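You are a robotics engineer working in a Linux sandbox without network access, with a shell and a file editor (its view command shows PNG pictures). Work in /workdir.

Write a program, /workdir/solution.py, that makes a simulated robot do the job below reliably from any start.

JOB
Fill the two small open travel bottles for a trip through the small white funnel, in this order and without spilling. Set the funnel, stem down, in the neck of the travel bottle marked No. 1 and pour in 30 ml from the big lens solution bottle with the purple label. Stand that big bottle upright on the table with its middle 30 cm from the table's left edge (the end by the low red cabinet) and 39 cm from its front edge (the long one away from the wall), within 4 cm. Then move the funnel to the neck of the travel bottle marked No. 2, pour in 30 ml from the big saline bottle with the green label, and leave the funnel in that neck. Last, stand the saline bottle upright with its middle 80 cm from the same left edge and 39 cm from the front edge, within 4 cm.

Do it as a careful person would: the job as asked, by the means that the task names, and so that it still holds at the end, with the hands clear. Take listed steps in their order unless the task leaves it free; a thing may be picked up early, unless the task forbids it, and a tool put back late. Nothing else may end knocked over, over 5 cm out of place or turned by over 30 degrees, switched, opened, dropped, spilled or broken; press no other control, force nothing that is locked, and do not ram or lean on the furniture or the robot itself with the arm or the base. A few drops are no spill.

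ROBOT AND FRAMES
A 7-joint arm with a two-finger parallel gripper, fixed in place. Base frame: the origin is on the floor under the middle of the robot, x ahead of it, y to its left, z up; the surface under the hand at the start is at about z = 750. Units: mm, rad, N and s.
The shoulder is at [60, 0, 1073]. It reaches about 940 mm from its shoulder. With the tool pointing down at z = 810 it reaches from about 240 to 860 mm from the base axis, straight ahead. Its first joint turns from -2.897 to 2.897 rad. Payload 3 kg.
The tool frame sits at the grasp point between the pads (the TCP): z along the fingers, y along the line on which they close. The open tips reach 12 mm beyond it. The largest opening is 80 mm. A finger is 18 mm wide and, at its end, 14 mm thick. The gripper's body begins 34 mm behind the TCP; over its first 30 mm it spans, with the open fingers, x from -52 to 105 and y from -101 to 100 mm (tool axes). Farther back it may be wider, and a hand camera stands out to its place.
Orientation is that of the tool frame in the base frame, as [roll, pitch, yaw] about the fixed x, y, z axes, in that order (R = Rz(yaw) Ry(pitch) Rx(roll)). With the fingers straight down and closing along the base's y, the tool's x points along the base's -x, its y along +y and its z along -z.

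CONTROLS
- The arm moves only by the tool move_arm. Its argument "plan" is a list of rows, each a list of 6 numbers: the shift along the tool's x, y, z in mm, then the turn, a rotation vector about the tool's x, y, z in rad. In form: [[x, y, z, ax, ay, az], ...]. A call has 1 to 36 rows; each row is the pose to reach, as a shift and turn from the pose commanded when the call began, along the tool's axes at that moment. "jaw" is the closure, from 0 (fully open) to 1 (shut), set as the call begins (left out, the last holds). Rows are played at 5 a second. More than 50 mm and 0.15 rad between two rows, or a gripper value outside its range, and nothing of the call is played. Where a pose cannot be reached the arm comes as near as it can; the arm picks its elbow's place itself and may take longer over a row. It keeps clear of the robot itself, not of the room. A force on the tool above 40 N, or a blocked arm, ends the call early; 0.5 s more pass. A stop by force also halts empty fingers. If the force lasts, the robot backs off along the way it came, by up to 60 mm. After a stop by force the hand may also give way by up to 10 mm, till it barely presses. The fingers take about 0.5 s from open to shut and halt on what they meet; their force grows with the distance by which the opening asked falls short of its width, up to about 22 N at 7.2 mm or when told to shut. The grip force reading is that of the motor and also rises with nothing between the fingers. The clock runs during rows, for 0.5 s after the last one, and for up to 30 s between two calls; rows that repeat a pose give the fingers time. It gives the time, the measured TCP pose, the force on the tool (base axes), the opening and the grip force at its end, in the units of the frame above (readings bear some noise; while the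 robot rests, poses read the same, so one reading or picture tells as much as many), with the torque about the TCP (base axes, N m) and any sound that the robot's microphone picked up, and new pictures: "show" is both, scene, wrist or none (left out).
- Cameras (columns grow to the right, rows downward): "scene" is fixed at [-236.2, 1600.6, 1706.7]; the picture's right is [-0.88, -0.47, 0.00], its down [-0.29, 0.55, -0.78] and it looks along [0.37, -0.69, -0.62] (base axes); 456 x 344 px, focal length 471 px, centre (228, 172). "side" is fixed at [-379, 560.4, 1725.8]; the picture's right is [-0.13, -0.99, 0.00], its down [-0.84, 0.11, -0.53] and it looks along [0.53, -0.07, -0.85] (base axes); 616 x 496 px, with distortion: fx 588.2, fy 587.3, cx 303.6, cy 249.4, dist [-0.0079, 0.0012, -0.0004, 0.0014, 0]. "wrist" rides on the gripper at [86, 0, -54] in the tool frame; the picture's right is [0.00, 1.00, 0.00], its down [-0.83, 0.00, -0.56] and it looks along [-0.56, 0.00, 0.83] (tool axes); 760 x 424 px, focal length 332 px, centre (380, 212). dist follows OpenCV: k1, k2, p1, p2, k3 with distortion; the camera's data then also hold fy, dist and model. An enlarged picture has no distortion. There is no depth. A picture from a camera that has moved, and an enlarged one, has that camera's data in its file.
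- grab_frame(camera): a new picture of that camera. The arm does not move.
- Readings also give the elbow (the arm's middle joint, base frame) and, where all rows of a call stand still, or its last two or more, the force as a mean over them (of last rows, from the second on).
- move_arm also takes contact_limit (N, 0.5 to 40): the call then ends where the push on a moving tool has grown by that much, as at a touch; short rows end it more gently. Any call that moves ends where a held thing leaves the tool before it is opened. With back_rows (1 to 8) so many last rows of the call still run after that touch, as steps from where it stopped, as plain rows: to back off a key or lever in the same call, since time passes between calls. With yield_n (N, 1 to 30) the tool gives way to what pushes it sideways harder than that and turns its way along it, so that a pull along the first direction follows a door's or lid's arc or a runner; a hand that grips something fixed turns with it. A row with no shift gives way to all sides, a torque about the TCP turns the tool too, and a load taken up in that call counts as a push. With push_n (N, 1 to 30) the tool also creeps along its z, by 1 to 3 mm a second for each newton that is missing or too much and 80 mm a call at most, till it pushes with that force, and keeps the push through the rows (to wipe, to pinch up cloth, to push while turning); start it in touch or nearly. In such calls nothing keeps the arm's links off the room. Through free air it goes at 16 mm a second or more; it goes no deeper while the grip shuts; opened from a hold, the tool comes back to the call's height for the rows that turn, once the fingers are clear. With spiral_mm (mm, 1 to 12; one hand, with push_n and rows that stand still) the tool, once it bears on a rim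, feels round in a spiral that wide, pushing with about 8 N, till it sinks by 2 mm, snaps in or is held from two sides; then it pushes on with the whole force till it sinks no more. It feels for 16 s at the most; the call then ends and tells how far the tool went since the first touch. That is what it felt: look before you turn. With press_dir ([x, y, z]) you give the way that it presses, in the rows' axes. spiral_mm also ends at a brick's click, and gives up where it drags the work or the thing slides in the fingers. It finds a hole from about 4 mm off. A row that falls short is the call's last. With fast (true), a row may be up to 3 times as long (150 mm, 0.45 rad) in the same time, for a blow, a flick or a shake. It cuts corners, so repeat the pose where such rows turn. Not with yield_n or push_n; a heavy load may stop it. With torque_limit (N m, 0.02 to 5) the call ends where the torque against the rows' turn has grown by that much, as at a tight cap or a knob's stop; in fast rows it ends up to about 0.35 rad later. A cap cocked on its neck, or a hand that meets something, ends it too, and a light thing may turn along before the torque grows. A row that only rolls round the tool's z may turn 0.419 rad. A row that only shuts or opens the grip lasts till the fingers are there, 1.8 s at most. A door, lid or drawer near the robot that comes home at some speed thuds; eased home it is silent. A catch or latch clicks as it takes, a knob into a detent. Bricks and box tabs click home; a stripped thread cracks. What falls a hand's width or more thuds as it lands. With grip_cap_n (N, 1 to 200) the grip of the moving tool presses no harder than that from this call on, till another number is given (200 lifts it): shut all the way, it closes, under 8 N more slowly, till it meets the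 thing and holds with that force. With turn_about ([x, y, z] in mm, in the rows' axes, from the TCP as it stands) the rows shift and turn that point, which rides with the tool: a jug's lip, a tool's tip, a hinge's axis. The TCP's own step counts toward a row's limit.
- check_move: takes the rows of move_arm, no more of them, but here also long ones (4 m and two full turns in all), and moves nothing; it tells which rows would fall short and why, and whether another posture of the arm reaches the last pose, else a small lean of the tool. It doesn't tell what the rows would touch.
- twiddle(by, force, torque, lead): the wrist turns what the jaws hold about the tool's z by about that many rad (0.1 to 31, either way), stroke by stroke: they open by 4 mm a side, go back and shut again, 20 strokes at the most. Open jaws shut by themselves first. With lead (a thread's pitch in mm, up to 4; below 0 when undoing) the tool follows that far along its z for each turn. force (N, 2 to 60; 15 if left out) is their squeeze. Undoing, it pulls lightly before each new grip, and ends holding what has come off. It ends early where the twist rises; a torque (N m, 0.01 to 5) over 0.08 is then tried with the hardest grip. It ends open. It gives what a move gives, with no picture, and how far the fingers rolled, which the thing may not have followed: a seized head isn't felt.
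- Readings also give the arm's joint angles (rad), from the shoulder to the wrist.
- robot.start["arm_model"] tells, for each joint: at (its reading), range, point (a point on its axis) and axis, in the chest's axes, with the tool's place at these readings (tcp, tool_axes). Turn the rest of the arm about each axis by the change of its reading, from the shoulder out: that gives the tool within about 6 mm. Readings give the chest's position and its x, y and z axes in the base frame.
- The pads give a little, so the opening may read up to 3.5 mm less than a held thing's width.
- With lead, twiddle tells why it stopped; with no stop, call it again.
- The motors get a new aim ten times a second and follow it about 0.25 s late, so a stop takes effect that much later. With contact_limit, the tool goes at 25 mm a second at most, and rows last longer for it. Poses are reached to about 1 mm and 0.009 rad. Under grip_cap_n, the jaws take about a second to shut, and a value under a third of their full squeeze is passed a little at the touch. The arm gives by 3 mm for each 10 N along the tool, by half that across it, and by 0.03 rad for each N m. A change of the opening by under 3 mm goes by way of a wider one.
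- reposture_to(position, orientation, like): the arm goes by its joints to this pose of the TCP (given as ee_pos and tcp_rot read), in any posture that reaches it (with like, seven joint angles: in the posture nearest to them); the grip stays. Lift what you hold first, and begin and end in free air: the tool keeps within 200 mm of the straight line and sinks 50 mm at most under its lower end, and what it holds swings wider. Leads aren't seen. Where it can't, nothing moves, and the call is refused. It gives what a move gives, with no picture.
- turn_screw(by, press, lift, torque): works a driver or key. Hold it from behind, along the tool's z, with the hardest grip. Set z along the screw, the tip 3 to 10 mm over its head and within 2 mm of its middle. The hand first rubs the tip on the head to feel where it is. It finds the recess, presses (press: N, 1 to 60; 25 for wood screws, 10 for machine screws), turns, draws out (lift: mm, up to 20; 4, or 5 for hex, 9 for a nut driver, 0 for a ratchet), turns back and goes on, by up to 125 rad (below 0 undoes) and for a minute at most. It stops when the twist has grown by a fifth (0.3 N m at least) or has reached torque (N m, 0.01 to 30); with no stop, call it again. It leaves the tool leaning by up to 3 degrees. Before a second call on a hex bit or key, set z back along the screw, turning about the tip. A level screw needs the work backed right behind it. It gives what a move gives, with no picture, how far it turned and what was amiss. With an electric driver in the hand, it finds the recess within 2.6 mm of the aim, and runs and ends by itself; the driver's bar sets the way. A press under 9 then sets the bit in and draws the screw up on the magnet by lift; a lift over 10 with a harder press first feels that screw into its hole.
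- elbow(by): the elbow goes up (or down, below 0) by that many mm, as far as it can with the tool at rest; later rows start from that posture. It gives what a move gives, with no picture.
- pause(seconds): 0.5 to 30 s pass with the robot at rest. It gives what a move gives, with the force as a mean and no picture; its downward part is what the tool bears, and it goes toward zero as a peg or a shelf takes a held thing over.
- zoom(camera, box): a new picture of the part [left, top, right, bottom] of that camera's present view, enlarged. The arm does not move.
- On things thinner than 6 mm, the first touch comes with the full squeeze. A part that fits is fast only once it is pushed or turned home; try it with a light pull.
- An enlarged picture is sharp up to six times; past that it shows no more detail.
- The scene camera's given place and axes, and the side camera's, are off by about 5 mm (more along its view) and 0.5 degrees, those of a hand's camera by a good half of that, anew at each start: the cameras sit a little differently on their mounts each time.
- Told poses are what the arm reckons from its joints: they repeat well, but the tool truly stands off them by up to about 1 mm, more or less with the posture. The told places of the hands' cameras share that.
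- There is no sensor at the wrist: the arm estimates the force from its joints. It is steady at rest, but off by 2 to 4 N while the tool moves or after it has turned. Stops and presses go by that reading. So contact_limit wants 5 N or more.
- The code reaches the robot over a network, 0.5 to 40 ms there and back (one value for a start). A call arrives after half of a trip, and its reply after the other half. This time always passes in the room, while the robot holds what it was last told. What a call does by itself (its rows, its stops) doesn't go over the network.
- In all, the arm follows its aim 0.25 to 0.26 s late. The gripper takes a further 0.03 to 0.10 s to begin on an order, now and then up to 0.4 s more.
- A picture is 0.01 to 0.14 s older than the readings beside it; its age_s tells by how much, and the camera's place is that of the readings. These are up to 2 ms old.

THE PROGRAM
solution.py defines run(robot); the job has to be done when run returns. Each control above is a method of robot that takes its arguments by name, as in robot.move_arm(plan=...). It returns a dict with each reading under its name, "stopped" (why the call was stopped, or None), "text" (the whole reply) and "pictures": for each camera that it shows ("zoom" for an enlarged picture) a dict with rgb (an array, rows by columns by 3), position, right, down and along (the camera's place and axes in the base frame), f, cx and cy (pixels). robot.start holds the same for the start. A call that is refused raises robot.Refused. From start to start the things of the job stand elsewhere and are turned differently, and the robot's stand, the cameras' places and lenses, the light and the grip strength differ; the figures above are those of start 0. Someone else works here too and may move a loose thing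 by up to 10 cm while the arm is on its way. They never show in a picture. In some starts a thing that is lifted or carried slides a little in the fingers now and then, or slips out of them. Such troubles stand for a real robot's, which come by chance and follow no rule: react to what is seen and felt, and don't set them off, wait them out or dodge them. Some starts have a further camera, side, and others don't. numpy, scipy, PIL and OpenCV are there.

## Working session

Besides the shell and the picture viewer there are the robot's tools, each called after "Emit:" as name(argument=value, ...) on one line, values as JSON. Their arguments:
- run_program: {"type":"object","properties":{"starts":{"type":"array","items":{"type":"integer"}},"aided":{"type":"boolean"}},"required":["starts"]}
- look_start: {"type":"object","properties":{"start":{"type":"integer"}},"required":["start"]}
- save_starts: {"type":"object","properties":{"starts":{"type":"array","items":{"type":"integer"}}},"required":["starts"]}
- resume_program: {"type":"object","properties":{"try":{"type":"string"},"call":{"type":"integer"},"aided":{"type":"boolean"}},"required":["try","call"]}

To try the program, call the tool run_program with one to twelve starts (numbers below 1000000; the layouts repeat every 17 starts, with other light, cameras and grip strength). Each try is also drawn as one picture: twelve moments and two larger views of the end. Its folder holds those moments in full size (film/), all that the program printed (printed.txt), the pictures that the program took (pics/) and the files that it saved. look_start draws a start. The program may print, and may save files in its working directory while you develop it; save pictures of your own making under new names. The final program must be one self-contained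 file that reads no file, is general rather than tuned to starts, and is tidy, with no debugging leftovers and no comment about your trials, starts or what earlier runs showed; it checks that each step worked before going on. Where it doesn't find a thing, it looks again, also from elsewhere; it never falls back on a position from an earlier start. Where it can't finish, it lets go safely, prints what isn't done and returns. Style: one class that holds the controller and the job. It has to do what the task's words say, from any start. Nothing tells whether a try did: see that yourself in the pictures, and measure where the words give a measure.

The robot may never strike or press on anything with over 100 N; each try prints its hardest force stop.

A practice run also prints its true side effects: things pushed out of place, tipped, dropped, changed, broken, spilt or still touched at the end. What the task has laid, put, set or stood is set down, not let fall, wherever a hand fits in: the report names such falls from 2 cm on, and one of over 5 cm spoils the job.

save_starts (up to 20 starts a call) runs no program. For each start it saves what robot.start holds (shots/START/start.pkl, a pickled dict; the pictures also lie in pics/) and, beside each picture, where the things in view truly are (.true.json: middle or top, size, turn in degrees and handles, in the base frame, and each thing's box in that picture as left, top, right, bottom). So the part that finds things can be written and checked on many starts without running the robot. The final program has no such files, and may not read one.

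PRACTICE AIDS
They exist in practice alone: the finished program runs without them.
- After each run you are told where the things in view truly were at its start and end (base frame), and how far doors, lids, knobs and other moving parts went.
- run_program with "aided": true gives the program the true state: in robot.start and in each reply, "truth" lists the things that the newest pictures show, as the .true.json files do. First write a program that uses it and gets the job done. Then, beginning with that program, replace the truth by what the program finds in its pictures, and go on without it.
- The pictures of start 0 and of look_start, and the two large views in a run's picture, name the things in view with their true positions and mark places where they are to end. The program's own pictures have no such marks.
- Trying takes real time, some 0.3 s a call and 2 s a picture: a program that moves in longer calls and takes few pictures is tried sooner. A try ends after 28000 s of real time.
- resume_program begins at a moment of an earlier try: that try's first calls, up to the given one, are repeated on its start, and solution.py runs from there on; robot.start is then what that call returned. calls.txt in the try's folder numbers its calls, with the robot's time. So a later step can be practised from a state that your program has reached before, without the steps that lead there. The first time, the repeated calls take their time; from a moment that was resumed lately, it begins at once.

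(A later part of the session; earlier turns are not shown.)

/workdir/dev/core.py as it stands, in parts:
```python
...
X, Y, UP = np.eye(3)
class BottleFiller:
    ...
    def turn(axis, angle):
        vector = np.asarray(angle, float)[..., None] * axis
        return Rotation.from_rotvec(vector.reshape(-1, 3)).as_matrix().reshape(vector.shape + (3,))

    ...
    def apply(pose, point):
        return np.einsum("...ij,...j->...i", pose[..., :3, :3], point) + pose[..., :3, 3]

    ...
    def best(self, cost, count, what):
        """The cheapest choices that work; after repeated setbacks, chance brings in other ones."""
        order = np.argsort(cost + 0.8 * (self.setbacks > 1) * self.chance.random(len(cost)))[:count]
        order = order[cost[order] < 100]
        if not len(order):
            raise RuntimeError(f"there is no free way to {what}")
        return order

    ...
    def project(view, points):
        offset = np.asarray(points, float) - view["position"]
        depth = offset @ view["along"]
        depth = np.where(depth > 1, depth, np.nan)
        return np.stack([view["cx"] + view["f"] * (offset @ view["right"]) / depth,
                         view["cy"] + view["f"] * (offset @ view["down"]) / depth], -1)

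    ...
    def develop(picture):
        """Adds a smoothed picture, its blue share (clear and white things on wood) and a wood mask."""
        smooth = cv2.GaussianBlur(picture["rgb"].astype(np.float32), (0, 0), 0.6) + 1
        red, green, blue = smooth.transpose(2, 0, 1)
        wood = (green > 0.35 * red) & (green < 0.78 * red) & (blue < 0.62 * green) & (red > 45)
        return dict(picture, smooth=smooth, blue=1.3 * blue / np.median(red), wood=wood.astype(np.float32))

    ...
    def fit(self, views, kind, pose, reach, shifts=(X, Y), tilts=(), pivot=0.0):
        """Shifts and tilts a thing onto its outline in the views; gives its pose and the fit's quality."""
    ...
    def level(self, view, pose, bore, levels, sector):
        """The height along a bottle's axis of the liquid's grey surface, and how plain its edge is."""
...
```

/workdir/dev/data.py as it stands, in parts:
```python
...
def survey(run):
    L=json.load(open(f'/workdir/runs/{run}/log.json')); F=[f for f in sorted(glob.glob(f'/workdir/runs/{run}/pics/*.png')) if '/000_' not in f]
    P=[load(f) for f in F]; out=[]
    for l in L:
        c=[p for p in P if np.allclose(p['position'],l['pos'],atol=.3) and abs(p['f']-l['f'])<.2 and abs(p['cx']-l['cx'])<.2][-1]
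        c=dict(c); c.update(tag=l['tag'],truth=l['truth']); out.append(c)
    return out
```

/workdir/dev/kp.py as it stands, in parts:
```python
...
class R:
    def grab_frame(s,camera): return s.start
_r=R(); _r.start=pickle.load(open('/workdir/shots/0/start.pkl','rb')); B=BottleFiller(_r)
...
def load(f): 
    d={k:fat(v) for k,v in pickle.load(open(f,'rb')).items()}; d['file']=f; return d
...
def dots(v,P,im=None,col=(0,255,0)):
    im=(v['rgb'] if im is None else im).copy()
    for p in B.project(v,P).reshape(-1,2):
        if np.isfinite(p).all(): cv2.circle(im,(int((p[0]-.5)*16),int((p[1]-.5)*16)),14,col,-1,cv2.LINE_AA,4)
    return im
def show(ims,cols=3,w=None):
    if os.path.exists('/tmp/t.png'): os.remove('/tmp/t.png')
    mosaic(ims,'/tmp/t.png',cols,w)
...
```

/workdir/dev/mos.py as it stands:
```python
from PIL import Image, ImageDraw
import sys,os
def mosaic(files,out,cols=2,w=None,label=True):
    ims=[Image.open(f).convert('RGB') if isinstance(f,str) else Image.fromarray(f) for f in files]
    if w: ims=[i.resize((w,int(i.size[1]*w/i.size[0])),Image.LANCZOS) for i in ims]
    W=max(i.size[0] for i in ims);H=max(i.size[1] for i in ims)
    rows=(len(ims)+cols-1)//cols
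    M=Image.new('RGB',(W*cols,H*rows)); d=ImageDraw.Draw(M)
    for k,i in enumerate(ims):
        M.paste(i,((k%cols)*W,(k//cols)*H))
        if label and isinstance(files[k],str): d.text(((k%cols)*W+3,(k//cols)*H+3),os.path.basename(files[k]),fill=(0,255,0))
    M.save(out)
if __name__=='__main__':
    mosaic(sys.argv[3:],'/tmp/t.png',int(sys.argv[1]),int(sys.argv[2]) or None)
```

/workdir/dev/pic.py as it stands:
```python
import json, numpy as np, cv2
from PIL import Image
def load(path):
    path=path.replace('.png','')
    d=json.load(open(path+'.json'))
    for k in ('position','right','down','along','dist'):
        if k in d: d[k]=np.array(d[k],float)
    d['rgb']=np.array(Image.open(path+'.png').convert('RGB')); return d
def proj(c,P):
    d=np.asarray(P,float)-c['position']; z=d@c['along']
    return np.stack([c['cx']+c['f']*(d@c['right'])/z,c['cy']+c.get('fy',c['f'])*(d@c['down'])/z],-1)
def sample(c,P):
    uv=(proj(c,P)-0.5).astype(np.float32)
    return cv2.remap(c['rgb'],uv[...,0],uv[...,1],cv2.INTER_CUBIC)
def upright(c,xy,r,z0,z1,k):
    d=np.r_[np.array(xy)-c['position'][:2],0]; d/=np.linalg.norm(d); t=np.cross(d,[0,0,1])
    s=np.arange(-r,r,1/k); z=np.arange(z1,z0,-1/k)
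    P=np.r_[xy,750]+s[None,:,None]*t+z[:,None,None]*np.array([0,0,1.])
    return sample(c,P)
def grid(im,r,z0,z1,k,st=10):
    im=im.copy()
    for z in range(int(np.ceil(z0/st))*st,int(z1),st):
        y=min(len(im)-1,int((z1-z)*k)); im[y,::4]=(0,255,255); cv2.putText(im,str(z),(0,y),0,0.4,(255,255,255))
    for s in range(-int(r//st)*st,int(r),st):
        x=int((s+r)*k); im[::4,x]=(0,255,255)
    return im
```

```bash
cd /workdir; cat > dev/verify.py <<'E'
"""verify.py RUN : fills from a clean run's own pictures (wide search window), mosaic in /tmp/t.png"""
from kp import *
import pic,json
def bottles(d):
    calls=[l.split()[3] for l in open(d+'/calls.txt')]
    pics=[p for p in sorted(glob.glob(d+'/pics/*.png')) if '/000_' not in p]
    at=[i for i,c in enumerate(calls) if c in('grab_frame','zoom')]; assert len(at)==len(pics)
    return [p for i,p in zip(at,pics) if calls[i-2:i+1]==['pause','grab_frame','zoom']]
def measure(p,places):
    v=B.develop(pic.load(p)); best=[]
    for k,xy in enumerate(places):
        c=B.project(v,np.r_[xy,800]); best.append(np.nan_to_num(np.linalg.norm(c-(380,212)),nan=1e9))
    k=int(np.argmin(best)); pose,q=B.fit([v],'small',B.pose(np.r_[places[k],750]),7)
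    lv,lq=B.level(v,pose,B.SMALL_BORE,np.arange(20,52,.1),np.pi)
    return k,v,pose,lv,lq
T=json.load(open('truth_%s.json'%sys.argv[1])); ims=[]
for s,t in T.items():
    last={}
    for p in bottles('/workdir/runs/%s_start%s'%(sys.argv[1],s)):
        r=measure(p,t['small']); last[r[0]]=r
    F=np.linalg.inv(B.pose(np.r_[t['table'][:2],750],B.turn(UP,np.radians(t['table'][2])))@B.pose((-470,-450,0)))
    uv=[B.apply(F,np.r_[t[k],750])[:2] for k in('lens','saline')]
    print(s,'lens',uv[0].round(),'saline',uv[1].round(),'off %.0f %.0f'%(np.linalg.norm(uv[0]-(300,390)),np.linalg.norm(uv[1]-(800,390))),'| fills',' '.join('%.1f (q %.2f)'%((last[k][3]-1)*.835,last[k][4]) for k in(0,1)),'order',list(last))
    for k in(0,1):
        _,v,pose,lv,lq=last[k]; a=np.linspace(0,2*np.pi,14)
        im=dots(v,pose[:3,3]+(1+30/.835)*UP+16.3*np.c_[np.cos(a),np.sin(a),0*a]); c=B.project(v,pose[:3,3]+45*UP).astype(int)
        im=cv2.copyMakeBorder(im,150,150,150,150,0)[c[1]:c[1]+300,c[0]+20:c[0]+280].copy()
        cv2.putText(im,'%s/%d'%(s,k+1),(4,20),0,.6,(255,255,255),2); ims.append(im)
show(ims,6,260)
E
cat > dev/truth_041.json <<'E'
{"115":{"table":[715,230,-90],"small":[[574,102],[586,40]],"lens":[655,401],"saline":[655,-99]},
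"116":{"table":[715,180,-90],"small":[[530,227],[517,32]],"lens":[656,355],"saline":[655,-145]},
"117":{"table":[704,-307,-135],"small":[[672,-139],[516,-312]],"lens":[781,-145],"saline":[429,-498]},
"118":{"table":[715,280,-90],"small":[[531,172],[531,38]],"lens":[655,453],"saline":[655,-47]},
"119":{"table":[343,739,-45],"small":[[277,598],[328,519]],"lens":[180,820],"saline":[533,467]},
"120":{"table":[343,739,-45],"small":[[281,612],[418,498]],"lens":[178,821],"saline":[533,471]},
"121":{"table":[378,704,-45],"small":[[328,508],[419,442]],"lens":[214,785],"saline":[565,431]},
"122":{"table":[343,739,-45],"small":[[186,630],[283,528]],"lens":[182,818],"saline":[533,464]},
"123":{"table":[715,280,-90],"small":[[550,224],[547,167]],"lens":[656,454],"saline":[654,-47]},
"124":{"table":[715,180,-90],"small":[[562,87],[570,12]],"lens":[656,353],"saline":[658,-145]},
"125":{"table":[378,704,-45],"small":[[354,480],[467,364]],"lens":[214,785],"saline":[565,431]},
"126":{"table":[343,739,-45],"small":[[336,522],[413,431]],"lens":[179,820],"saline":[538,470]}}
E
cd dev && python3 verify.py 041; cd ..; for s in 119 120; do echo == $s; cat runs/041_start$s/printed.txt; ls runs/041_start$s/film; done
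```

```text
115 lens [299. 390.] saline [799. 390.] off 1 1 | fills 30.3 (q 0.41) 29.8 (q 0.46) order [0, 1]
116 lens [295. 391.] saline [795. 390.] off 5 5 | fills 30.5 (q 0.52) 29.8 (q 0.49) order [0, 1]
117 lens [301. 390.] saline [800. 391.] off 1 1 | fills 30.3 (q 0.45) 29.0 (q 0.44) order [0, 1]
118 lens [297. 390.] saline [797. 390.] off 3 3 | fills 29.4 (q 0.43) 29.0 (q 0.42) order [0, 1]
119 lens [297. 392.] saline [797. 392.] off 3 4 | fills 29.4 (q 0.36) 29.1 (q 0.46) order [0, 1]
120 lens [295. 391.] saline [794. 395.] off 5 8 | fills 29.7 (q 0.51) 31.2 (q 0.46) order [0, 1]
121 lens [297. 391.] saline [795. 389.] off 3 5 | fills 29.8 (q 0.42) 30.2 (q 0.60) order [0, 1]
122 lens [300. 392.] saline [799. 390.] off 2 1 | fills 29.8 (q 0.48) 29.4 (q 0.57) order [0, 1]
123 lens [296. 391.] saline [797. 389.] off 4 3 | fills 29.8 (q 0.24) 29.2 (q 0.45) order [0, 1]
124 lens [297. 391.] saline [795. 393.] off 3 6 | fills 30.0 (q 0.40) 29.9 (q 0.44) order [0, 1]
125 lens [297. 391.] saline [795. 389.] off 3 5 | fills 30.0 (q 0.41) 30.5 (q 0.57) order [0, 1]
126 lens [297. 391.] saline [798. 398.] off 3 8 | fills 30.6 (q 0.45) 29.8 (q 0.46) order [0, 1]
== 119
Setback: the arm was stopped: stopped in row 14: the held thing left the tool; the commanded pose is now the measured one
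Setback: the lens solution bottle has slid too far in the fingers
00_0s.png
01_33s.png
02_67s.png
03_104s.png
04_130s.png
05_167s.png
06_215s.png
07_274s.png
08_349s.png
09_488s.png
10_609s.png
11_717s.png
== 120
Setback: the travel bottle No. 1 is not where it was
Setback: the lens solution bottle is not seen in the fingers
Setback: the lens solution bottle has slid too far in the fingers
Setback: the saline bottle has slid too far in the fingers
00_0s.png
01_51s.png
02_75s.png
03_116s.png
04_147s.png
05_207s.png
06_264s.png
07_366s.png
08_460s.png
09_646s.png
10_759s.png
11_846s.png
```

View /tmp/t.png

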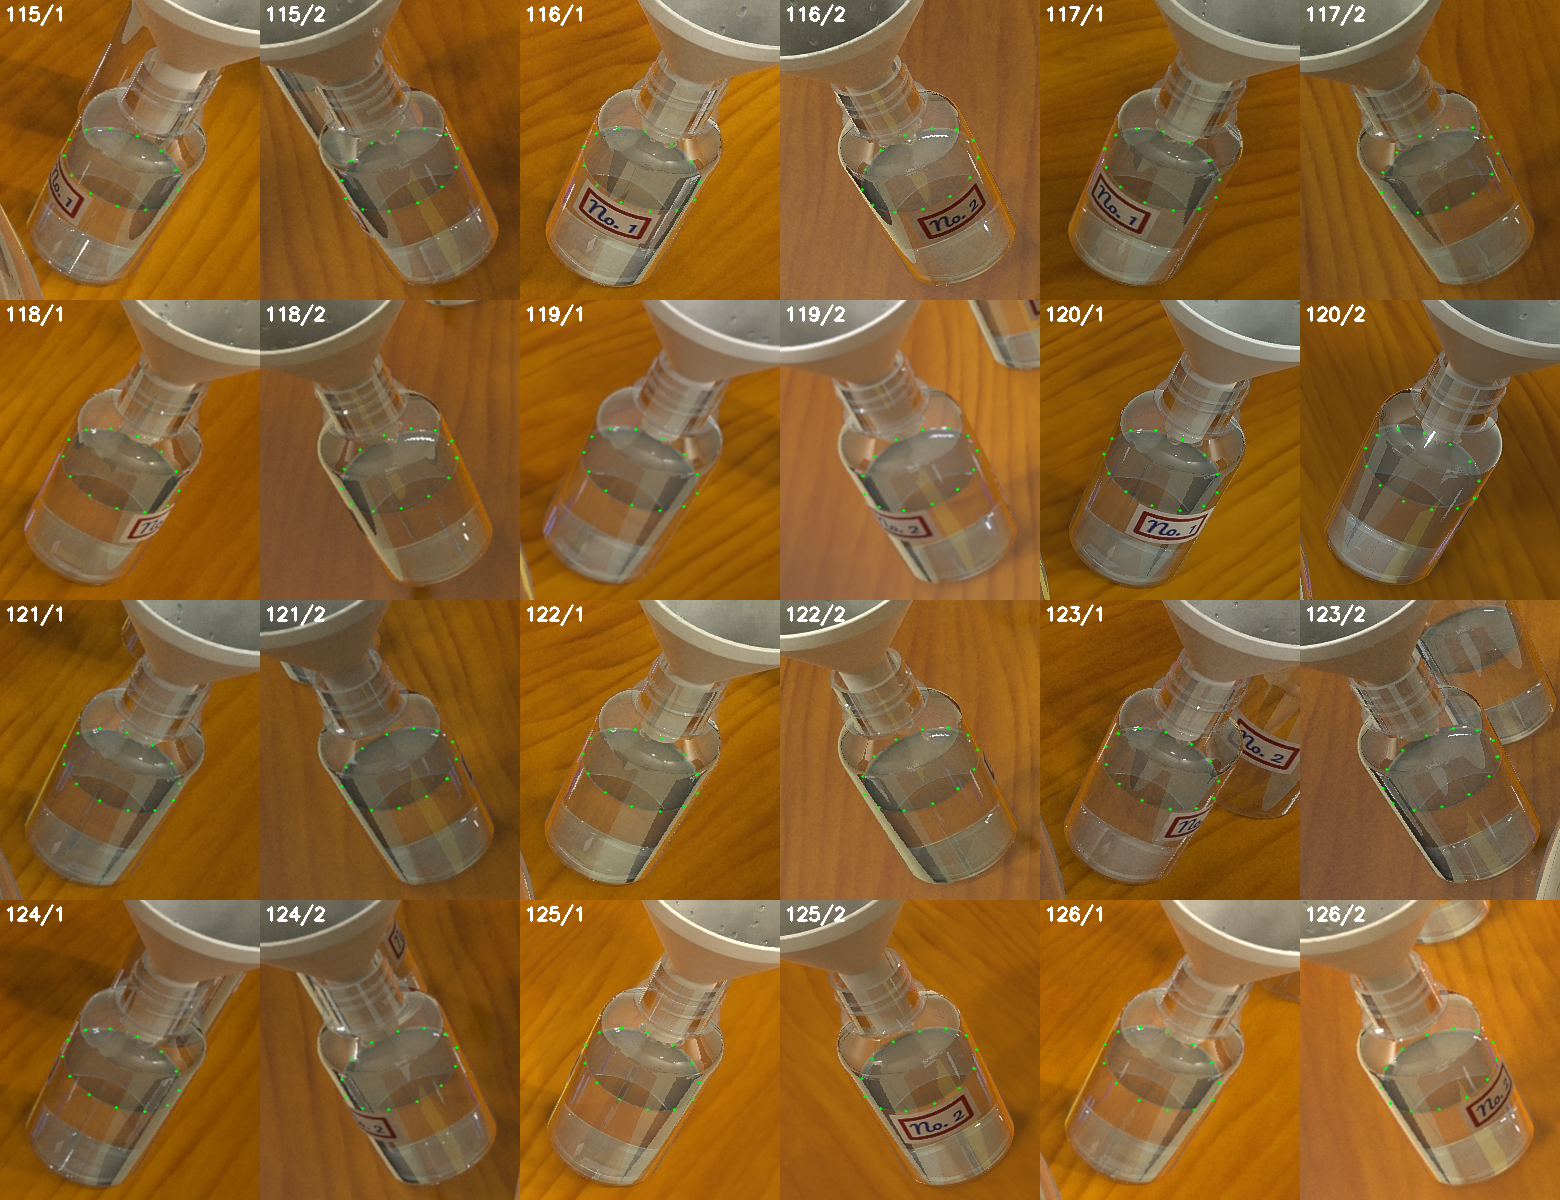

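View /workdir/runs/041_start119/film.png

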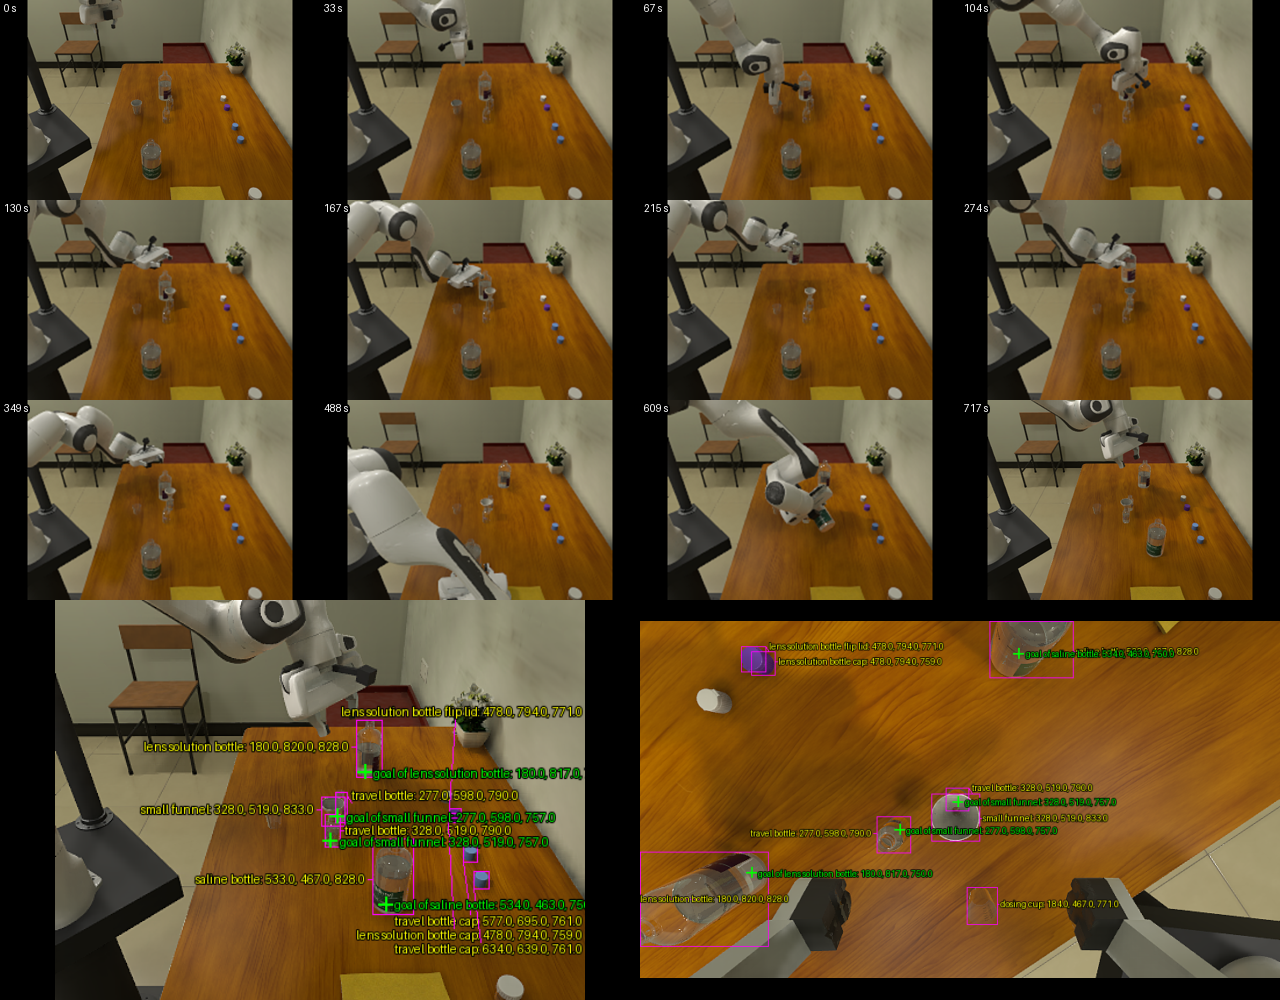

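View /workdir/runs/041_start120/film.png

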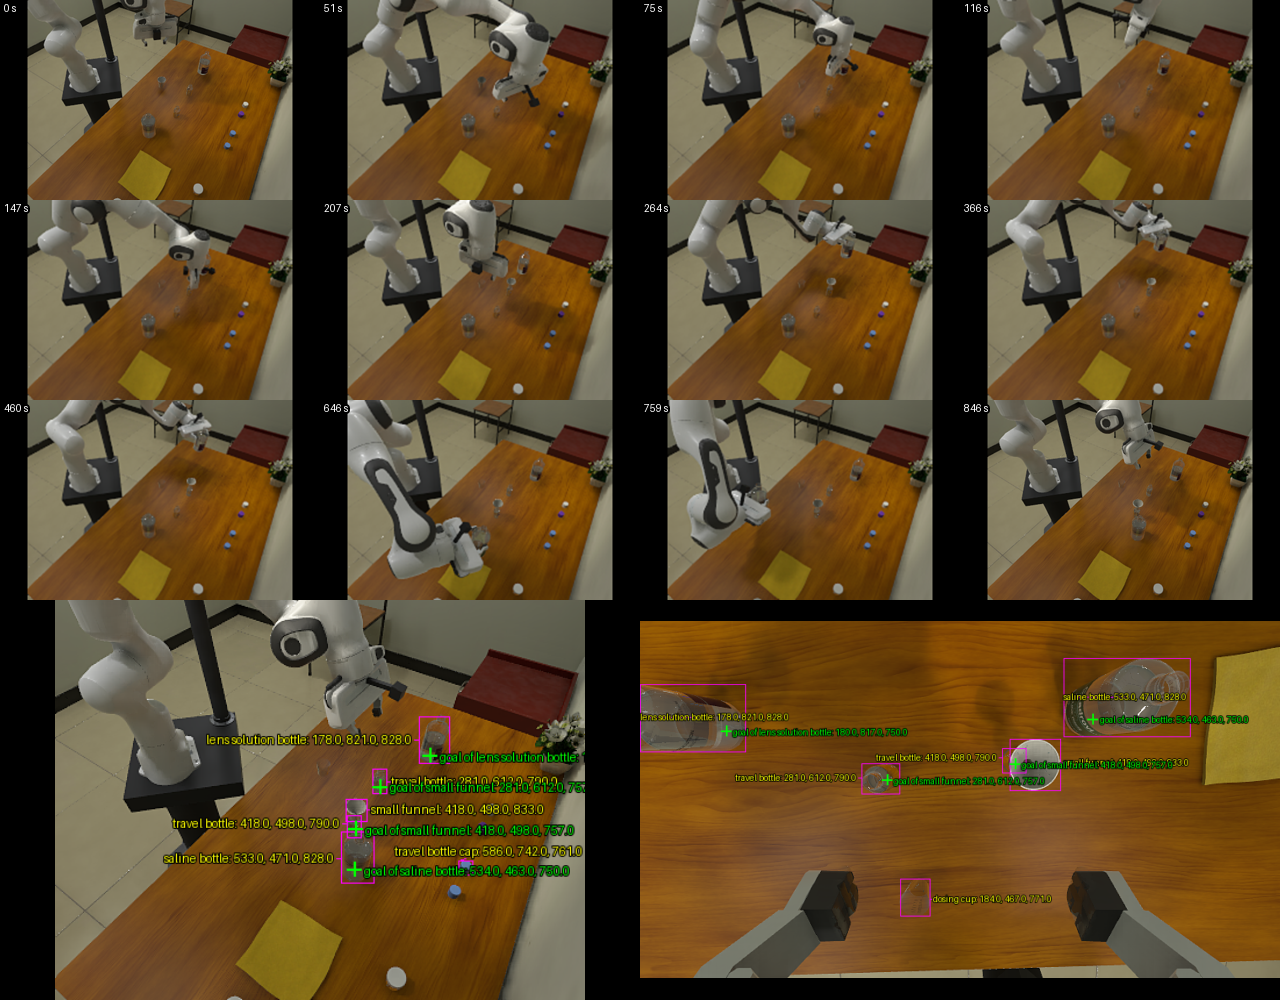

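```bash
cd /workdir; dev/py <<'E'
from kp import *
import pic
def seq(s,t0,t1):
    d='/workdir/runs/041_start%d'%s
    calls=[l.split() for l in open(d+'/calls.txt')]
    pics=[p for p in sorted(glob.glob(d+'/pics/*.png')) if '/000_' not in p]
    at=[c for c in calls if c[3] in('grab_frame','zoom')]
    return [(c,p) for c,p in zip(at,pics) if t0<=float(c[1])<=t1]
ims=[]
for s,t0,t1 in((119,108,135),(120,160,200)):
    L=seq(s,t0,t1); print(s,[(c[0],c[1],c[3]) for c,p in L])
    for c,p in L[:8]:
        im=pic.load(p)['rgb'].copy(); cv2.putText(im,'%d %ss'%(s,c[1]),(6,34),0,1.1,(255,255,255),3); ims.append(im)
    while len(ims)%4: ims.append(0*im)
show(ims,4,380)
E
sed -n 66,84p runs/041_start119/calls.txt | tr '\n' ';'
```

```text
119 [('72', '116.4', 'grab_frame'), ('74', '119.6', 'grab_frame'), ('76', '121.8', 'grab_frame')]
120 [('107', '164.2', 'grab_frame'), ('109', '167.3', 'grab_frame'), ('111', '169.6', 'grab_frame'), ('114', '175.1', 'grab_frame'), ('116', '176.9', 'grab_frame')]
66 106.0 s move_arm;67 106.0 s zoom;68 110.2 s move_arm;69 112.0 s reposture_to;70 113.8 s reposture_to;71 116.4 s move_arm;72 116.4 s grab_frame;73 119.6 s move_arm;74 119.6 s grab_frame;75 121.8 s move_arm;76 121.8 s grab_frame;77 123.6 s move_arm;78 126.9 s move_arm;79 128.4 s pause;80 130.4 s move_arm;81 132.3 s move_arm;82 133.5 s move_arm;83 136.6 s reposture_to;84 137.7 s move_arm;
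```

View /tmp/t.png

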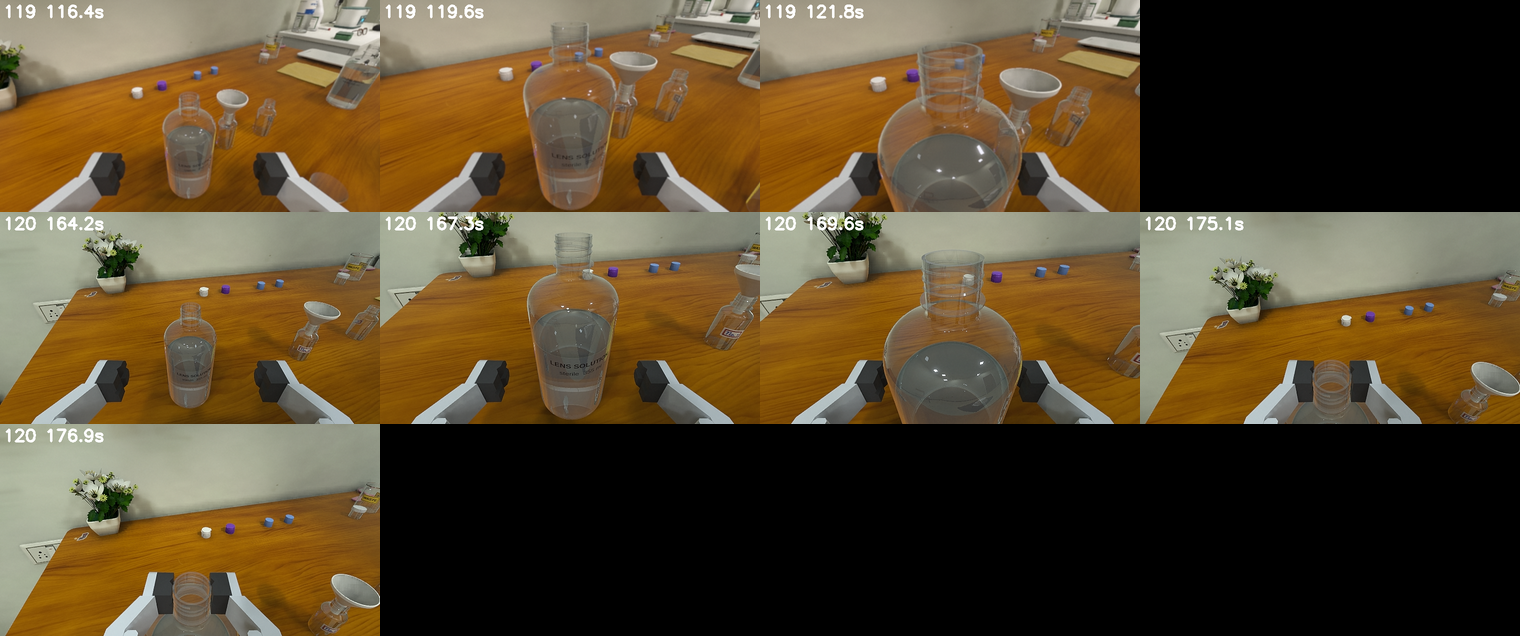

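```bash
cd /workdir; sed -n 111,135p runs/041_start120/calls.txt | tr '\n' ';'
```

```text
111 169.6 s grab_frame;112 171.3 s move_arm;113 175.1 s move_arm;114 175.1 s grab_frame;115 176.9 s pause;116 176.9 s grab_frame;117 180.3 s move_arm;118 184.4 s move_arm;119 187.5 s move_arm;120 189.2 s move_arm;121 190.7 s move_arm;122 192.4 s move_arm;123 194.4 s move_arm;124 196.7 s move_arm;125 199.5 s move_arm;126 201.0 s move_arm;127 202.1 s move_arm;128 203.3 s move_arm;129 206.9 s reposture_to;130 208.0 s move_arm;131 208.1 s grab_frame;132 212.2 s reposture_to;133 216.4 s reposture_to;134 217.5 s move_arm;135 217.6 s grab_frame;
```

```bash
cd /workdir; md5sum solution.py
```

```text
34e7da1780956cf5cf481953212c7cf7  solution.py
```

Emit:
run_program(starts=[127,128,129,130,131,132,133,134,135,136,137,138], aided=false)

```text
start 127: the program ran to its end; ended at 533 s after 266 calls; force stops 0; side effects: none; picture: runs/042_start127/film.png
truly, at the start (base frame, mm): small funnel middle [219.0, 431.0, 782.0], turned -45.0 degrees; travel bottle middle [345.0, 557.0, 790.0], turned -58.0 degrees; lens solution bottle middle [221.0, 640.0, 828.0], turned -67.0 degrees; table top [378.0, 704.0, 750.0], turned -45.0 degrees; travel bottle middle [420.0, 458.0, 790.0], turned -50.0 degrees; saline bottle middle [455.0, 358.0, 828.0], turned -168.0 degrees; dosing cup middle [219.0, 431.0, 771.0], turned -45.0 degrees
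truly, at the end (base frame, mm): small funnel middle [420.0, 458.0, 833.0], turned -110.0 degrees; travel bottle middle [345.0, 557.0, 790.0], turned -58.0 degrees; lens solution bottle middle [214.0, 784.0, 828.0], turned -44.0 degrees; table top [378.0, 704.0, 750.0], turned -45.0 degrees; travel bottle middle [420.0, 458.0, 790.0], turned -50.0 degrees; saline bottle middle [568.0, 429.0, 828.0], turned 151.0 degrees; dosing cup middle [219.0, 431.0, 771.0], turned -45.0 degrees; travel bottle cap middle [620.0, 705.0, 761.0], turned -45.0 degrees
truly, parts that move: saline bottle flip lid turns from 0 (shut) to 150 (open) degrees: -0 at the start, -0 to -0 on the way, -0 at the end; lens solution bottle flip lid turns from 0 (shut) to 150 (open) degrees: -0 at the start, -0 to -0 on the way, -0 at the end

start 128: the program ran to its end; ended at 557 s after 276 calls; force stops 0; side effects: none; picture: runs/042_start128/film.png
truly, at the start (base frame, mm): small funnel middle [254.0, 467.0, 782.0], turned -45.0 degrees; travel bottle middle [279.0, 694.0, 790.0], turned 34.0 degrees; lens solution bottle middle [189.0, 762.0, 828.0], turned 114.0 degrees; table top [413.0, 739.0, 750.0], turned -45.0 degrees; travel bottle middle [416.0, 567.0, 790.0], turned -142.0 degrees; saline bottle middle [491.0, 427.0, 828.0], turned -139.0 degrees; dosing cup middle [254.0, 467.0, 771.0], turned -45.0 degrees
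truly, at the end (base frame, mm): small funnel middle [416.0, 567.0, 833.0], turned 128.0 degrees; travel bottle middle [279.0, 694.0, 790.0], turned 34.0 degrees; lens solution bottle middle [234.0, 819.0, 828.0], turned 118.0 degrees; table top [413.0, 739.0, 750.0], turned -45.0 degrees; travel bottle middle [416.0, 567.0, 790.0], turned -142.0 degrees; saline bottle middle [602.0, 466.0, 828.0], turned -172.0 degrees; dosing cup middle [254.0, 467.0, 771.0], turned -45.0 degrees; travel bottle cap middle [656.0, 741.0, 761.0], turned -45.0 degrees
truly, parts that move: saline bottle flip lid turns from 0 (shut) to 150 (open) degrees: -0 at the start, -0 to -0 on the way, -0 at the end; lens solution bottle flip lid turns from 0 (shut) to 150 (open) degrees: -0 at the start, -0 to -0 on the way, -0 at the end

start 129: the program ran to its end; ended at 595 s after 294 calls; force stops 0; side effects: none; picture: runs/042_start129/film.png
truly, at the start (base frame, mm): small funnel middle [184.0, 467.0, 782.0], turned -45.0 degrees; travel bottle middle [189.0, 627.0, 790.0], turned 59.0 degrees; lens solution bottle middle [93.0, 687.0, 828.0], turned -45.0 degrees; table top [343.0, 739.0, 750.0], turned -45.0 degrees; travel bottle middle [295.0, 507.0, 790.0], turned 78.0 degrees; saline bottle middle [337.0, 404.0, 828.0], turned 99.0 degrees; dosing cup middle [184.0, 467.0, 771.0], turned -45.0 degrees
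truly, at the end (base frame, mm): small funnel middle [295.0, 507.0, 836.0], turned 27.0 degrees; travel bottle middle [189.0, 627.0, 790.0], turned 60.0 degrees; lens solution bottle middle [178.0, 819.0, 828.0], turned -19.0 degrees; table top [343.0, 739.0, 750.0], turned -45.0 degrees; travel bottle middle [295.0, 507.0, 790.0], turned 78.0 degrees; saline bottle middle [531.0, 467.0, 828.0], turned 60.0 degrees; dosing cup middle [184.0, 467.0, 771.0], turned -45.0 degrees; travel bottle cap middle [539.0, 694.0, 761.0], turned -45.0 degrees; travel bottle cap middle [595.0, 638.0, 761.0], turned -45.0 degrees; lens solution bottle flip lid middle [439.0, 794.0, 771.0], turned to -0.0 degrees (shut 0.0, open 150.0); lens solution bottle cap middle [440.0, 793.0, 759.0], turned -45.0 degrees; saline bottle flip lid middle [384.0, 850.0, 771.0], turned to -0.0 degrees (shut 0.0, open 150.0); saline bottle cap middle [383.0, 850.0, 759.0], turned -45.0 degrees
truly, parts that move: saline bottle flip lid turns from 0 (shut) to 150 (open) degrees: -0 at the start, -0 to -0 on the way, -0 at the end; lens solution bottle flip lid turns from 0 (shut) to 150 (open) degrees: -0 at the start, -0 to -0 on the way, -0 at the end

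start 130: the program ran to its end; ended at 565 s after 277 calls; force stops 0; side effects: none; picture: runs/042_start130/film.png
truly, at the start (base frame, mm): small funnel middle [184.0, 467.0, 782.0], turned -45.0 degrees; travel bottle middle [190.0, 687.0, 790.0], turned -95.0 degrees; lens solution bottle middle [84.0, 800.0, 828.0], turned 139.0 degrees; table top [343.0, 739.0, 750.0], turned -45.0 degrees; travel bottle middle [238.0, 610.0, 790.0], turned 97.0 degrees; saline bottle middle [419.0, 388.0, 828.0], turned -161.0 degrees; dosing cup middle [184.0, 467.0, 771.0], turned -45.0 degrees
truly, at the end (base frame, mm): small funnel middle [237.0, 610.0, 833.0], turned 36.0 degrees; travel bottle middle [190.0, 686.0, 790.0], turned -92.0 degrees; lens solution bottle middle [167.0, 816.0, 828.0], turned 127.0 degrees; table top [343.0, 739.0, 750.0], turned -45.0 degrees; travel bottle middle [237.0, 610.0, 790.0], turned 96.0 degrees; saline bottle middle [535.0, 463.0, 828.0], turned 159.0 degrees; dosing cup middle [184.0, 467.0, 771.0], turned -45.0 degrees; travel bottle cap middle [584.0, 740.0, 761.0], turned -45.0 degrees
truly, parts that move: saline bottle flip lid turns from 0 (shut) to 150 (open) degrees: -0 at the start, -0 to -0 on the way, -0 at the end; lens solution bottle flip lid turns from 0 (shut) to 150 (open) degrees: -0 at the start, -0 to -0 on the way, -0 at the end

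start 131: the program ran to its end; ended at 488 s after 256 calls; force stops 0; side effects: none; picture: runs/042_start131/film.png
truly, at the start (base frame, mm): small funnel middle [410.0, 100.0, 782.0], turned -90.0 degrees; travel bottle middle [532.0, 101.0, 790.0], turned 18.0 degrees; lens solution bottle middle [522.0, 276.0, 828.0], turned 37.0 degrees; table top [715.0, 180.0, 750.0], turned -90.0 degrees; travel bottle middle [529.0, 15.0, 790.0], turned 61.0 degrees; saline bottle middle [466.0, -149.0, 828.0], turned -51.0 degrees; dosing cup middle [410.0, 100.0, 771.0], turned -90.0 degrees
truly, at the end (base frame, mm): small funnel middle [529.0, 15.0, 833.0], turned -153.0 degrees; travel bottle middle [532.0, 101.0, 790.0], turned 18.0 degrees; lens solution bottle middle [655.0, 353.0, 828.0], turned 55.0 degrees; table top [715.0, 180.0, 750.0], turned -90.0 degrees; travel bottle middle [529.0, 15.0, 790.0], turned 57.0 degrees; saline bottle middle [654.0, -151.0, 828.0], turned -70.0 degrees; dosing cup middle [410.0, 100.0, 771.0], turned -90.0 degrees; travel bottle cap middle [824.0, 10.0, 761.0], turned -90.0 degrees; travel bottle cap middle [824.0, -70.0, 761.0], turned -90.0 degrees; lens solution bottle flip lid middle [824.0, 150.0, 771.0], turned to -0.0 degrees (shut 0.0, open 150.0); lens solution bottle cap middle [824.0, 150.0, 759.0], turned -90.0 degrees; saline bottle flip lid middle [824.0, 229.0, 771.0], turned to -0.0 degrees (shut 0.0, open 150.0); saline bottle cap middle [824.0, 230.0, 759.0], turned -90.0 degrees
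truly, parts that move: lens solution bottle flip lid turns from 0 (shut) to 150 (open) degrees: -0 at the start, -0 to -0 on the way, -0 at the end; saline bottle flip lid turns from 0 (shut) to 150 (open) degrees: -0 at the start, -0 to -0 on the way, -0 at the end

start 132: the program ran to its end; ended at 547 s after 271 calls; force stops 0; side effects: none; picture: runs/042_start132/film.png
truly, at the start (base frame, mm): small funnel middle [410.0, 150.0, 782.0], turned -90.0 degrees; travel bottle middle [574.0, 102.0, 790.0], turned 136.0 degrees; lens solution bottle middle [563.0, 302.0, 828.0], turned -17.0 degrees; table top [715.0, 230.0, 750.0], turned -90.0 degrees; travel bottle middle [586.0, 40.0, 790.0], turned -90.0 degrees; saline bottle middle [511.0, -61.0, 828.0], turned 108.0 degrees; microfibre cloth middle [643.0, -342.0, 753.0], its own corners [[554.0, -260.0, 753.0], [560.0, -426.0, 753.0], [727.0, -422.0, 753.0], [721.0, -256.0, 753.0]], 100% lying open
truly, at the end (base frame, mm): small funnel middle [586.0, 40.0, 833.0], turned -120.0 degrees; travel bottle middle [574.0, 102.0, 790.0], turned 136.0 degrees; lens solution bottle middle [657.0, 399.0, 828.0], turned -3.0 degrees; table top [715.0, 230.0, 750.0], turned -90.0 degrees; travel bottle middle [586.0, 40.0, 790.0], turned -90.0 degrees; saline bottle middle [655.0, -98.0, 828.0], turned 59.0 degrees; dosing cup middle [410.0, 150.0, 771.0], turned -90.0 degrees; travel bottle cap middle [886.0, 60.0, 761.0], turned -90.0 degrees
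truly, parts that move: lens solution bottle flip lid turns from 0 (shut) to 150 (open) degrees: -0 at the start, -0 to -0 on the way, -0 at the end; saline bottle flip lid turns from 0 (shut) to 150 (open) degrees: -0 at the start, -0 to -0 on the way, -0 at the end

start 133: the program ran to its end; ended at 615 s after 306 calls; force stops 0; side effects: none; picture: runs/042_start133/film.png
truly, at the start (base frame, mm): small funnel middle [410.0, 100.0, 782.0], turned -90.0 degrees; travel bottle middle [530.0, 227.0, 790.0], turned -160.0 degrees; lens solution bottle middle [491.0, 320.0, 828.0], turned -90.0 degrees; table top [715.0, 180.0, 750.0], turned -90.0 degrees; travel bottle middle [517.0, 32.0, 790.0], turned 32.0 degrees; saline bottle middle [466.0, -85.0, 828.0], turned -5.0 degrees; dosing cup middle [410.0, 100.0, 771.0], turned -90.0 degrees
truly, at the end (base frame, mm): small funnel middle [517.0, 32.0, 833.0], turned 62.0 degrees; travel bottle middle [530.0, 227.0, 790.0], turned -160.0 degrees; lens solution bottle middle [656.0, 352.0, 828.0], turned -74.0 degrees; table top [715.0, 180.0, 750.0], turned -90.0 degrees; travel bottle middle [517.0, 32.0, 790.0], turned 32.0 degrees; saline bottle middle [655.0, -148.0, 828.0], turned -56.0 degrees; dosing cup middle [410.0, 100.0, 771.0], turned -90.0 degrees; travel bottle cap middle [811.0, 10.0, 761.0], turned -90.0 degrees; travel bottle cap middle [811.0, -70.0, 761.0], turned -90.0 degrees; lens solution bottle flip lid middle [811.0, 150.0, 771.0], turned to -0.0 degrees (shut 0.0, open 150.0); lens solution bottle cap middle [811.0, 150.0, 759.0], turned -90.0 degrees; saline bottle flip lid middle [811.0, 229.0, 771.0], turned to -0.0 degrees (shut 0.0, open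 150.0); saline bottle cap middle [811.0, 230.0, 759.0], turned -90.0 degrees
truly, parts that move: lens solution bottle flip lid turns from 0 (shut) to 150 (open) degrees: -0 at the start, -0 to -0 on the way, -0 at the end; saline bottle flip lid turns from 0 (shut) to 150 (open) degrees: -0 at the start, -0 to -0 on the way, -0 at the end

start 134: the program ran to its end; ended at 531 s after 266 calls; force stops 0; side effects: none; picture: runs/042_start134/film.png
truly, at the start (base frame, mm): small funnel middle [431.0, -148.0, 782.0], turned -135.0 degrees; travel bottle middle [672.0, -139.0, 790.0], turned 150.0 degrees; lens solution bottle middle [756.0, -26.0, 828.0], turned 158.0 degrees; table top [704.0, -307.0, 750.0], turned -135.0 degrees; travel bottle middle [516.0, -312.0, 790.0], turned 69.0 degrees; saline bottle middle [387.0, -347.0, 828.0], turned -176.0 degrees; dosing cup middle [431.0, -148.0, 771.0], turned -135.0 degrees
truly, at the end (base frame, mm): small funnel middle [515.0, -312.0, 833.0], turned -171.0 degrees; travel bottle middle [672.0, -138.0, 790.0], turned 150.0 degrees; lens solution bottle middle [782.0, -143.0, 828.0], turned 141.0 degrees; table top [704.0, -307.0, 750.0], turned -135.0 degrees; travel bottle middle [515.0, -312.0, 790.0], turned 69.0 degrees; saline bottle middle [429.0, -496.0, 828.0], turned 115.0 degrees; dosing cup middle [431.0, -148.0, 771.0], turned -135.0 degrees; travel bottle cap middle [708.0, -552.0, 761.0], turned -135.0 degrees
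truly, parts that move: saline bottle flip lid turns from 0 (shut) to 150 (open) degrees: -0 at the start, -0 to -0 on the way, -0 at the end; lens solution bottle flip lid turns from 0 (shut) to 150 (open) degrees: -0 at the start, -0 to -0 on the way, -0 at the end

start 135: the program ran to its end; ended at 534 s after 269 calls; force stops 0; side effects: none; picture: runs/042_start135/film.png
truly, at the start (base frame, mm): small funnel middle [410.0, 200.0, 782.0], turned -90.0 degrees; travel bottle middle [531.0, 172.0, 790.0], turned -103.0 degrees; lens solution bottle middle [541.0, 361.0, 828.0], turned 140.0 degrees; table top [715.0, 280.0, 750.0], turned -90.0 degrees; travel bottle middle [531.0, 38.0, 790.0], turned -83.0 degrees; saline bottle middle [501.0, -143.0, 828.0], turned 95.0 degrees; dosing cup middle [410.0, 200.0, 771.0], turned -90.0 degrees
truly, at the end (base frame, mm): small funnel middle [531.0, 38.0, 833.0], turned -113.0 degrees; travel bottle middle [531.0, 172.0, 790.0], turned -103.0 degrees; lens solution bottle middle [654.0, 451.0, 828.0], turned 176.0 degrees; table top [715.0, 280.0, 750.0], turned -90.0 degrees; travel bottle middle [531.0, 38.0, 790.0], turned -83.0 degrees; saline bottle middle [655.0, -48.0, 828.0], turned 69.0 degrees; dosing cup middle [410.0, 200.0, 771.0], turned -90.0 degrees; travel bottle cap middle [850.0, 79.0, 761.0], turned -90.0 degrees; lens solution bottle flip lid middle [850.0, 219.0, 771.0], turned to -0.0 degrees (shut 0.0, open 150.0); lens solution bottle cap middle [850.0, 219.0, 759.0], turned -90.0 degrees; travel bottle cap middle [850.0, -1.0, 761.0], turned -90.0 degrees; saline bottle flip lid middle [850.0, 298.0, 771.0], turned to -0.0 degrees (shut 0.0, open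 150.0)
truly, parts that move: lens solution bottle flip lid turns from 0 (shut) to 150 (open) degrees: -0 at the start, -0 to -0 on the way, -0 at the end; saline bottle flip lid turns from 0 (shut) to 150 (open) degrees: -0 at the start, -0 to -0 on the way, -0 at the end

start 136: the program ran to its end; ended at 538 s after 276 calls; force stops 0; side effects: none; picture: runs/042_start136/film.png
truly, at the start (base frame, mm): small funnel middle [184.0, 467.0, 782.0], turned -45.0 degrees; travel bottle middle [277.0, 598.0, 790.0], turned 99.0 degrees; lens solution bottle middle [188.0, 655.0, 828.0], turned 118.0 degrees; table top [343.0, 739.0, 750.0], turned -45.0 degrees; travel bottle middle [328.0, 519.0, 790.0], turned 16.0 degrees; saline bottle middle [487.0, 280.0, 828.0], turned 48.0 degrees; dosing cup middle [184.0, 467.0, 771.0], turned -45.0 degrees
truly, at the end (base frame, mm): small funnel middle [328.0, 519.0, 833.0], turned -134.0 degrees; travel bottle middle [277.0, 598.0, 790.0], turned 99.0 degrees; lens solution bottle middle [175.0, 819.0, 828.0], turned 143.0 degrees; table top [343.0, 739.0, 750.0], turned -45.0 degrees; travel bottle middle [328.0, 519.0, 790.0], turned 16.0 degrees; saline bottle middle [531.0, 467.0, 828.0], turned 28.0 degrees; dosing cup middle [184.0, 467.0, 771.0], turned -45.0 degrees; travel bottle cap middle [577.0, 695.0, 761.0], turned -45.0 degrees; lens solution bottle flip lid middle [478.0, 794.0, 771.0], turned to -0.0 degrees (shut 0.0, open 150.0); lens solution bottle cap middle [478.0, 794.0, 759.0], turned -45.0 degrees; travel bottle cap middle [634.0, 639.0, 761.0], turned -45.0 degrees; saline bottle flip lid middle [422.0, 851.0, 771.0], turned to -0.0 degrees (shut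 0.0, open 150.0)
truly, parts that move: saline bottle flip lid turns from 0 (shut) to 150 (open) degrees: -0 at the start, -0 to -0 on the way, -0 at the end; lens solution bottle flip lid turns from 0 (shut) to 150 (open) degrees: -0 at the start, -0 to -0 on the way, -0 at the end

start 137: the program ran to its end; ended at 633 s after 335 calls; force stops 0; side effects: none; picture: runs/042_start137/film.png
truly, at the start (base frame, mm): small funnel middle [184.0, 467.0, 782.0], turned -45.0 degrees; travel bottle middle [281.0, 612.0, 790.0], turned -79.0 degrees; lens solution bottle middle [105.0, 765.0, 828.0], turned 132.0 degrees; table top [343.0, 739.0, 750.0], turned -45.0 degrees; travel bottle middle [418.0, 497.0, 790.0], turned 115.0 degrees; saline bottle middle [490.0, 336.0, 828.0], turned -127.0 degrees
truly, at the end (base frame, mm): small funnel middle [418.0, 498.0, 833.0], turned -67.0 degrees; travel bottle middle [281.0, 612.0, 790.0], turned -79.0 degrees; lens solution bottle middle [182.0, 817.0, 828.0], turned 128.0 degrees; table top [343.0, 739.0, 750.0], turned -45.0 degrees; travel bottle middle [418.0, 498.0, 790.0], turned 113.0 degrees; saline bottle middle [534.0, 462.0, 828.0], turned -147.0 degrees; dosing cup middle [184.0, 467.0, 771.0], turned -45.0 degrees; travel bottle cap middle [586.0, 742.0, 761.0], turned -45.0 degrees
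truly, parts that move: saline bottle flip lid turns from 0 (shut) to 150 (open) degrees: -0 at the start, -0 to -0 on the way, -0 at the end; lens solution bottle flip lid turns from 0 (shut) to 150 (open) degrees: -0 at the start, -0 to -0 on the way, -0 at the end

start 138: the program ran to its end; ended at 1681 s after 819 calls; force stops 0; side effects: solution tipped; spilled 104 ml or g; solution was dropped, not set down; something was spilt; picture: runs/042_start138/film.png
truly, at the start (base frame, mm): small funnel middle [219.0, 431.0, 782.0], turned -45.0 degrees; travel bottle middle [328.0, 508.0, 790.0], turned 5.0 degrees; lens solution bottle middle [213.0, 644.0, 828.0], turned 38.0 degrees; table top [378.0, 704.0, 750.0], turned -45.0 degrees; travel bottle middle [419.0, 443.0, 790.0], turned 155.0 degrees; saline bottle middle [492.0, 284.0, 828.0], turned 83.0 degrees; dosing cup middle [219.0, 431.0, 771.0], turned -45.0 degrees
truly, at the end (base frame, mm): small funnel middle [328.0, 508.0, 833.0], turned 5.0 degrees; travel bottle middle [328.0, 508.0, 790.0], turned 5.0 degrees; lens solution bottle middle [141.0, 755.0, 784.0], turned 35.0 degrees; table top [378.0, 704.0, 750.0], turned -45.0 degrees; travel bottle middle [419.0, 443.0, 790.0], turned 155.0 degrees; saline bottle middle [492.0, 284.0, 828.0], turned 83.0 degrees; dosing cup middle [219.0, 431.0, 771.0], turned -45.0 degrees; travel bottle cap middle [613.0, 698.0, 761.0], turned -45.0 degrees
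truly, parts that move: saline bottle flip lid turns from 0 (shut) to 150 (open) degrees: -0 at the start, -0 to -0 on the way, -0 at the end; lens solution bottle flip lid turns from 0 (shut) to 150 (open) degrees: -0 at the start, -0 to -0 on the way, -0 at the end
Setback: the lens solution bottle has slid too far in the fingers
Setback: the arm was stopped: stopped in row 16: the held thing left the tool; the commanded pose is now the measured one
Setback: not all things were found standing on the table
Setback: the lens solution bottle is not where it was
Setback: not all things were found standing on the table
Setback: not all things were found standing on the table
Setback: the lens solution bottle is not where it was
Setback: not all things were found standing on the table
Setback: not all things were found standing on the table
Setback: the lens solution bottle is not where it was
Setback: the lens solution bottle is not where it was
Setback: not all things were found standing on the table
Setback: the lens solution bottle is not where it was
Setback: not all things were found standing on the table
Setback: not all things were found standing on the table
Setback: the lens solution bottle is not where it was
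Setback: the lens solution bottle is not where it was
Setback: not all things were found standing on the table
Not done: travel bottle No. 1 has 25 of its 30 ml; the lens solution bottle is not at its place; travel bottle No. 2 has 0 of its 30 ml; the saline bottle is not at its place; the funnel is not in travel bottle No. 2
```

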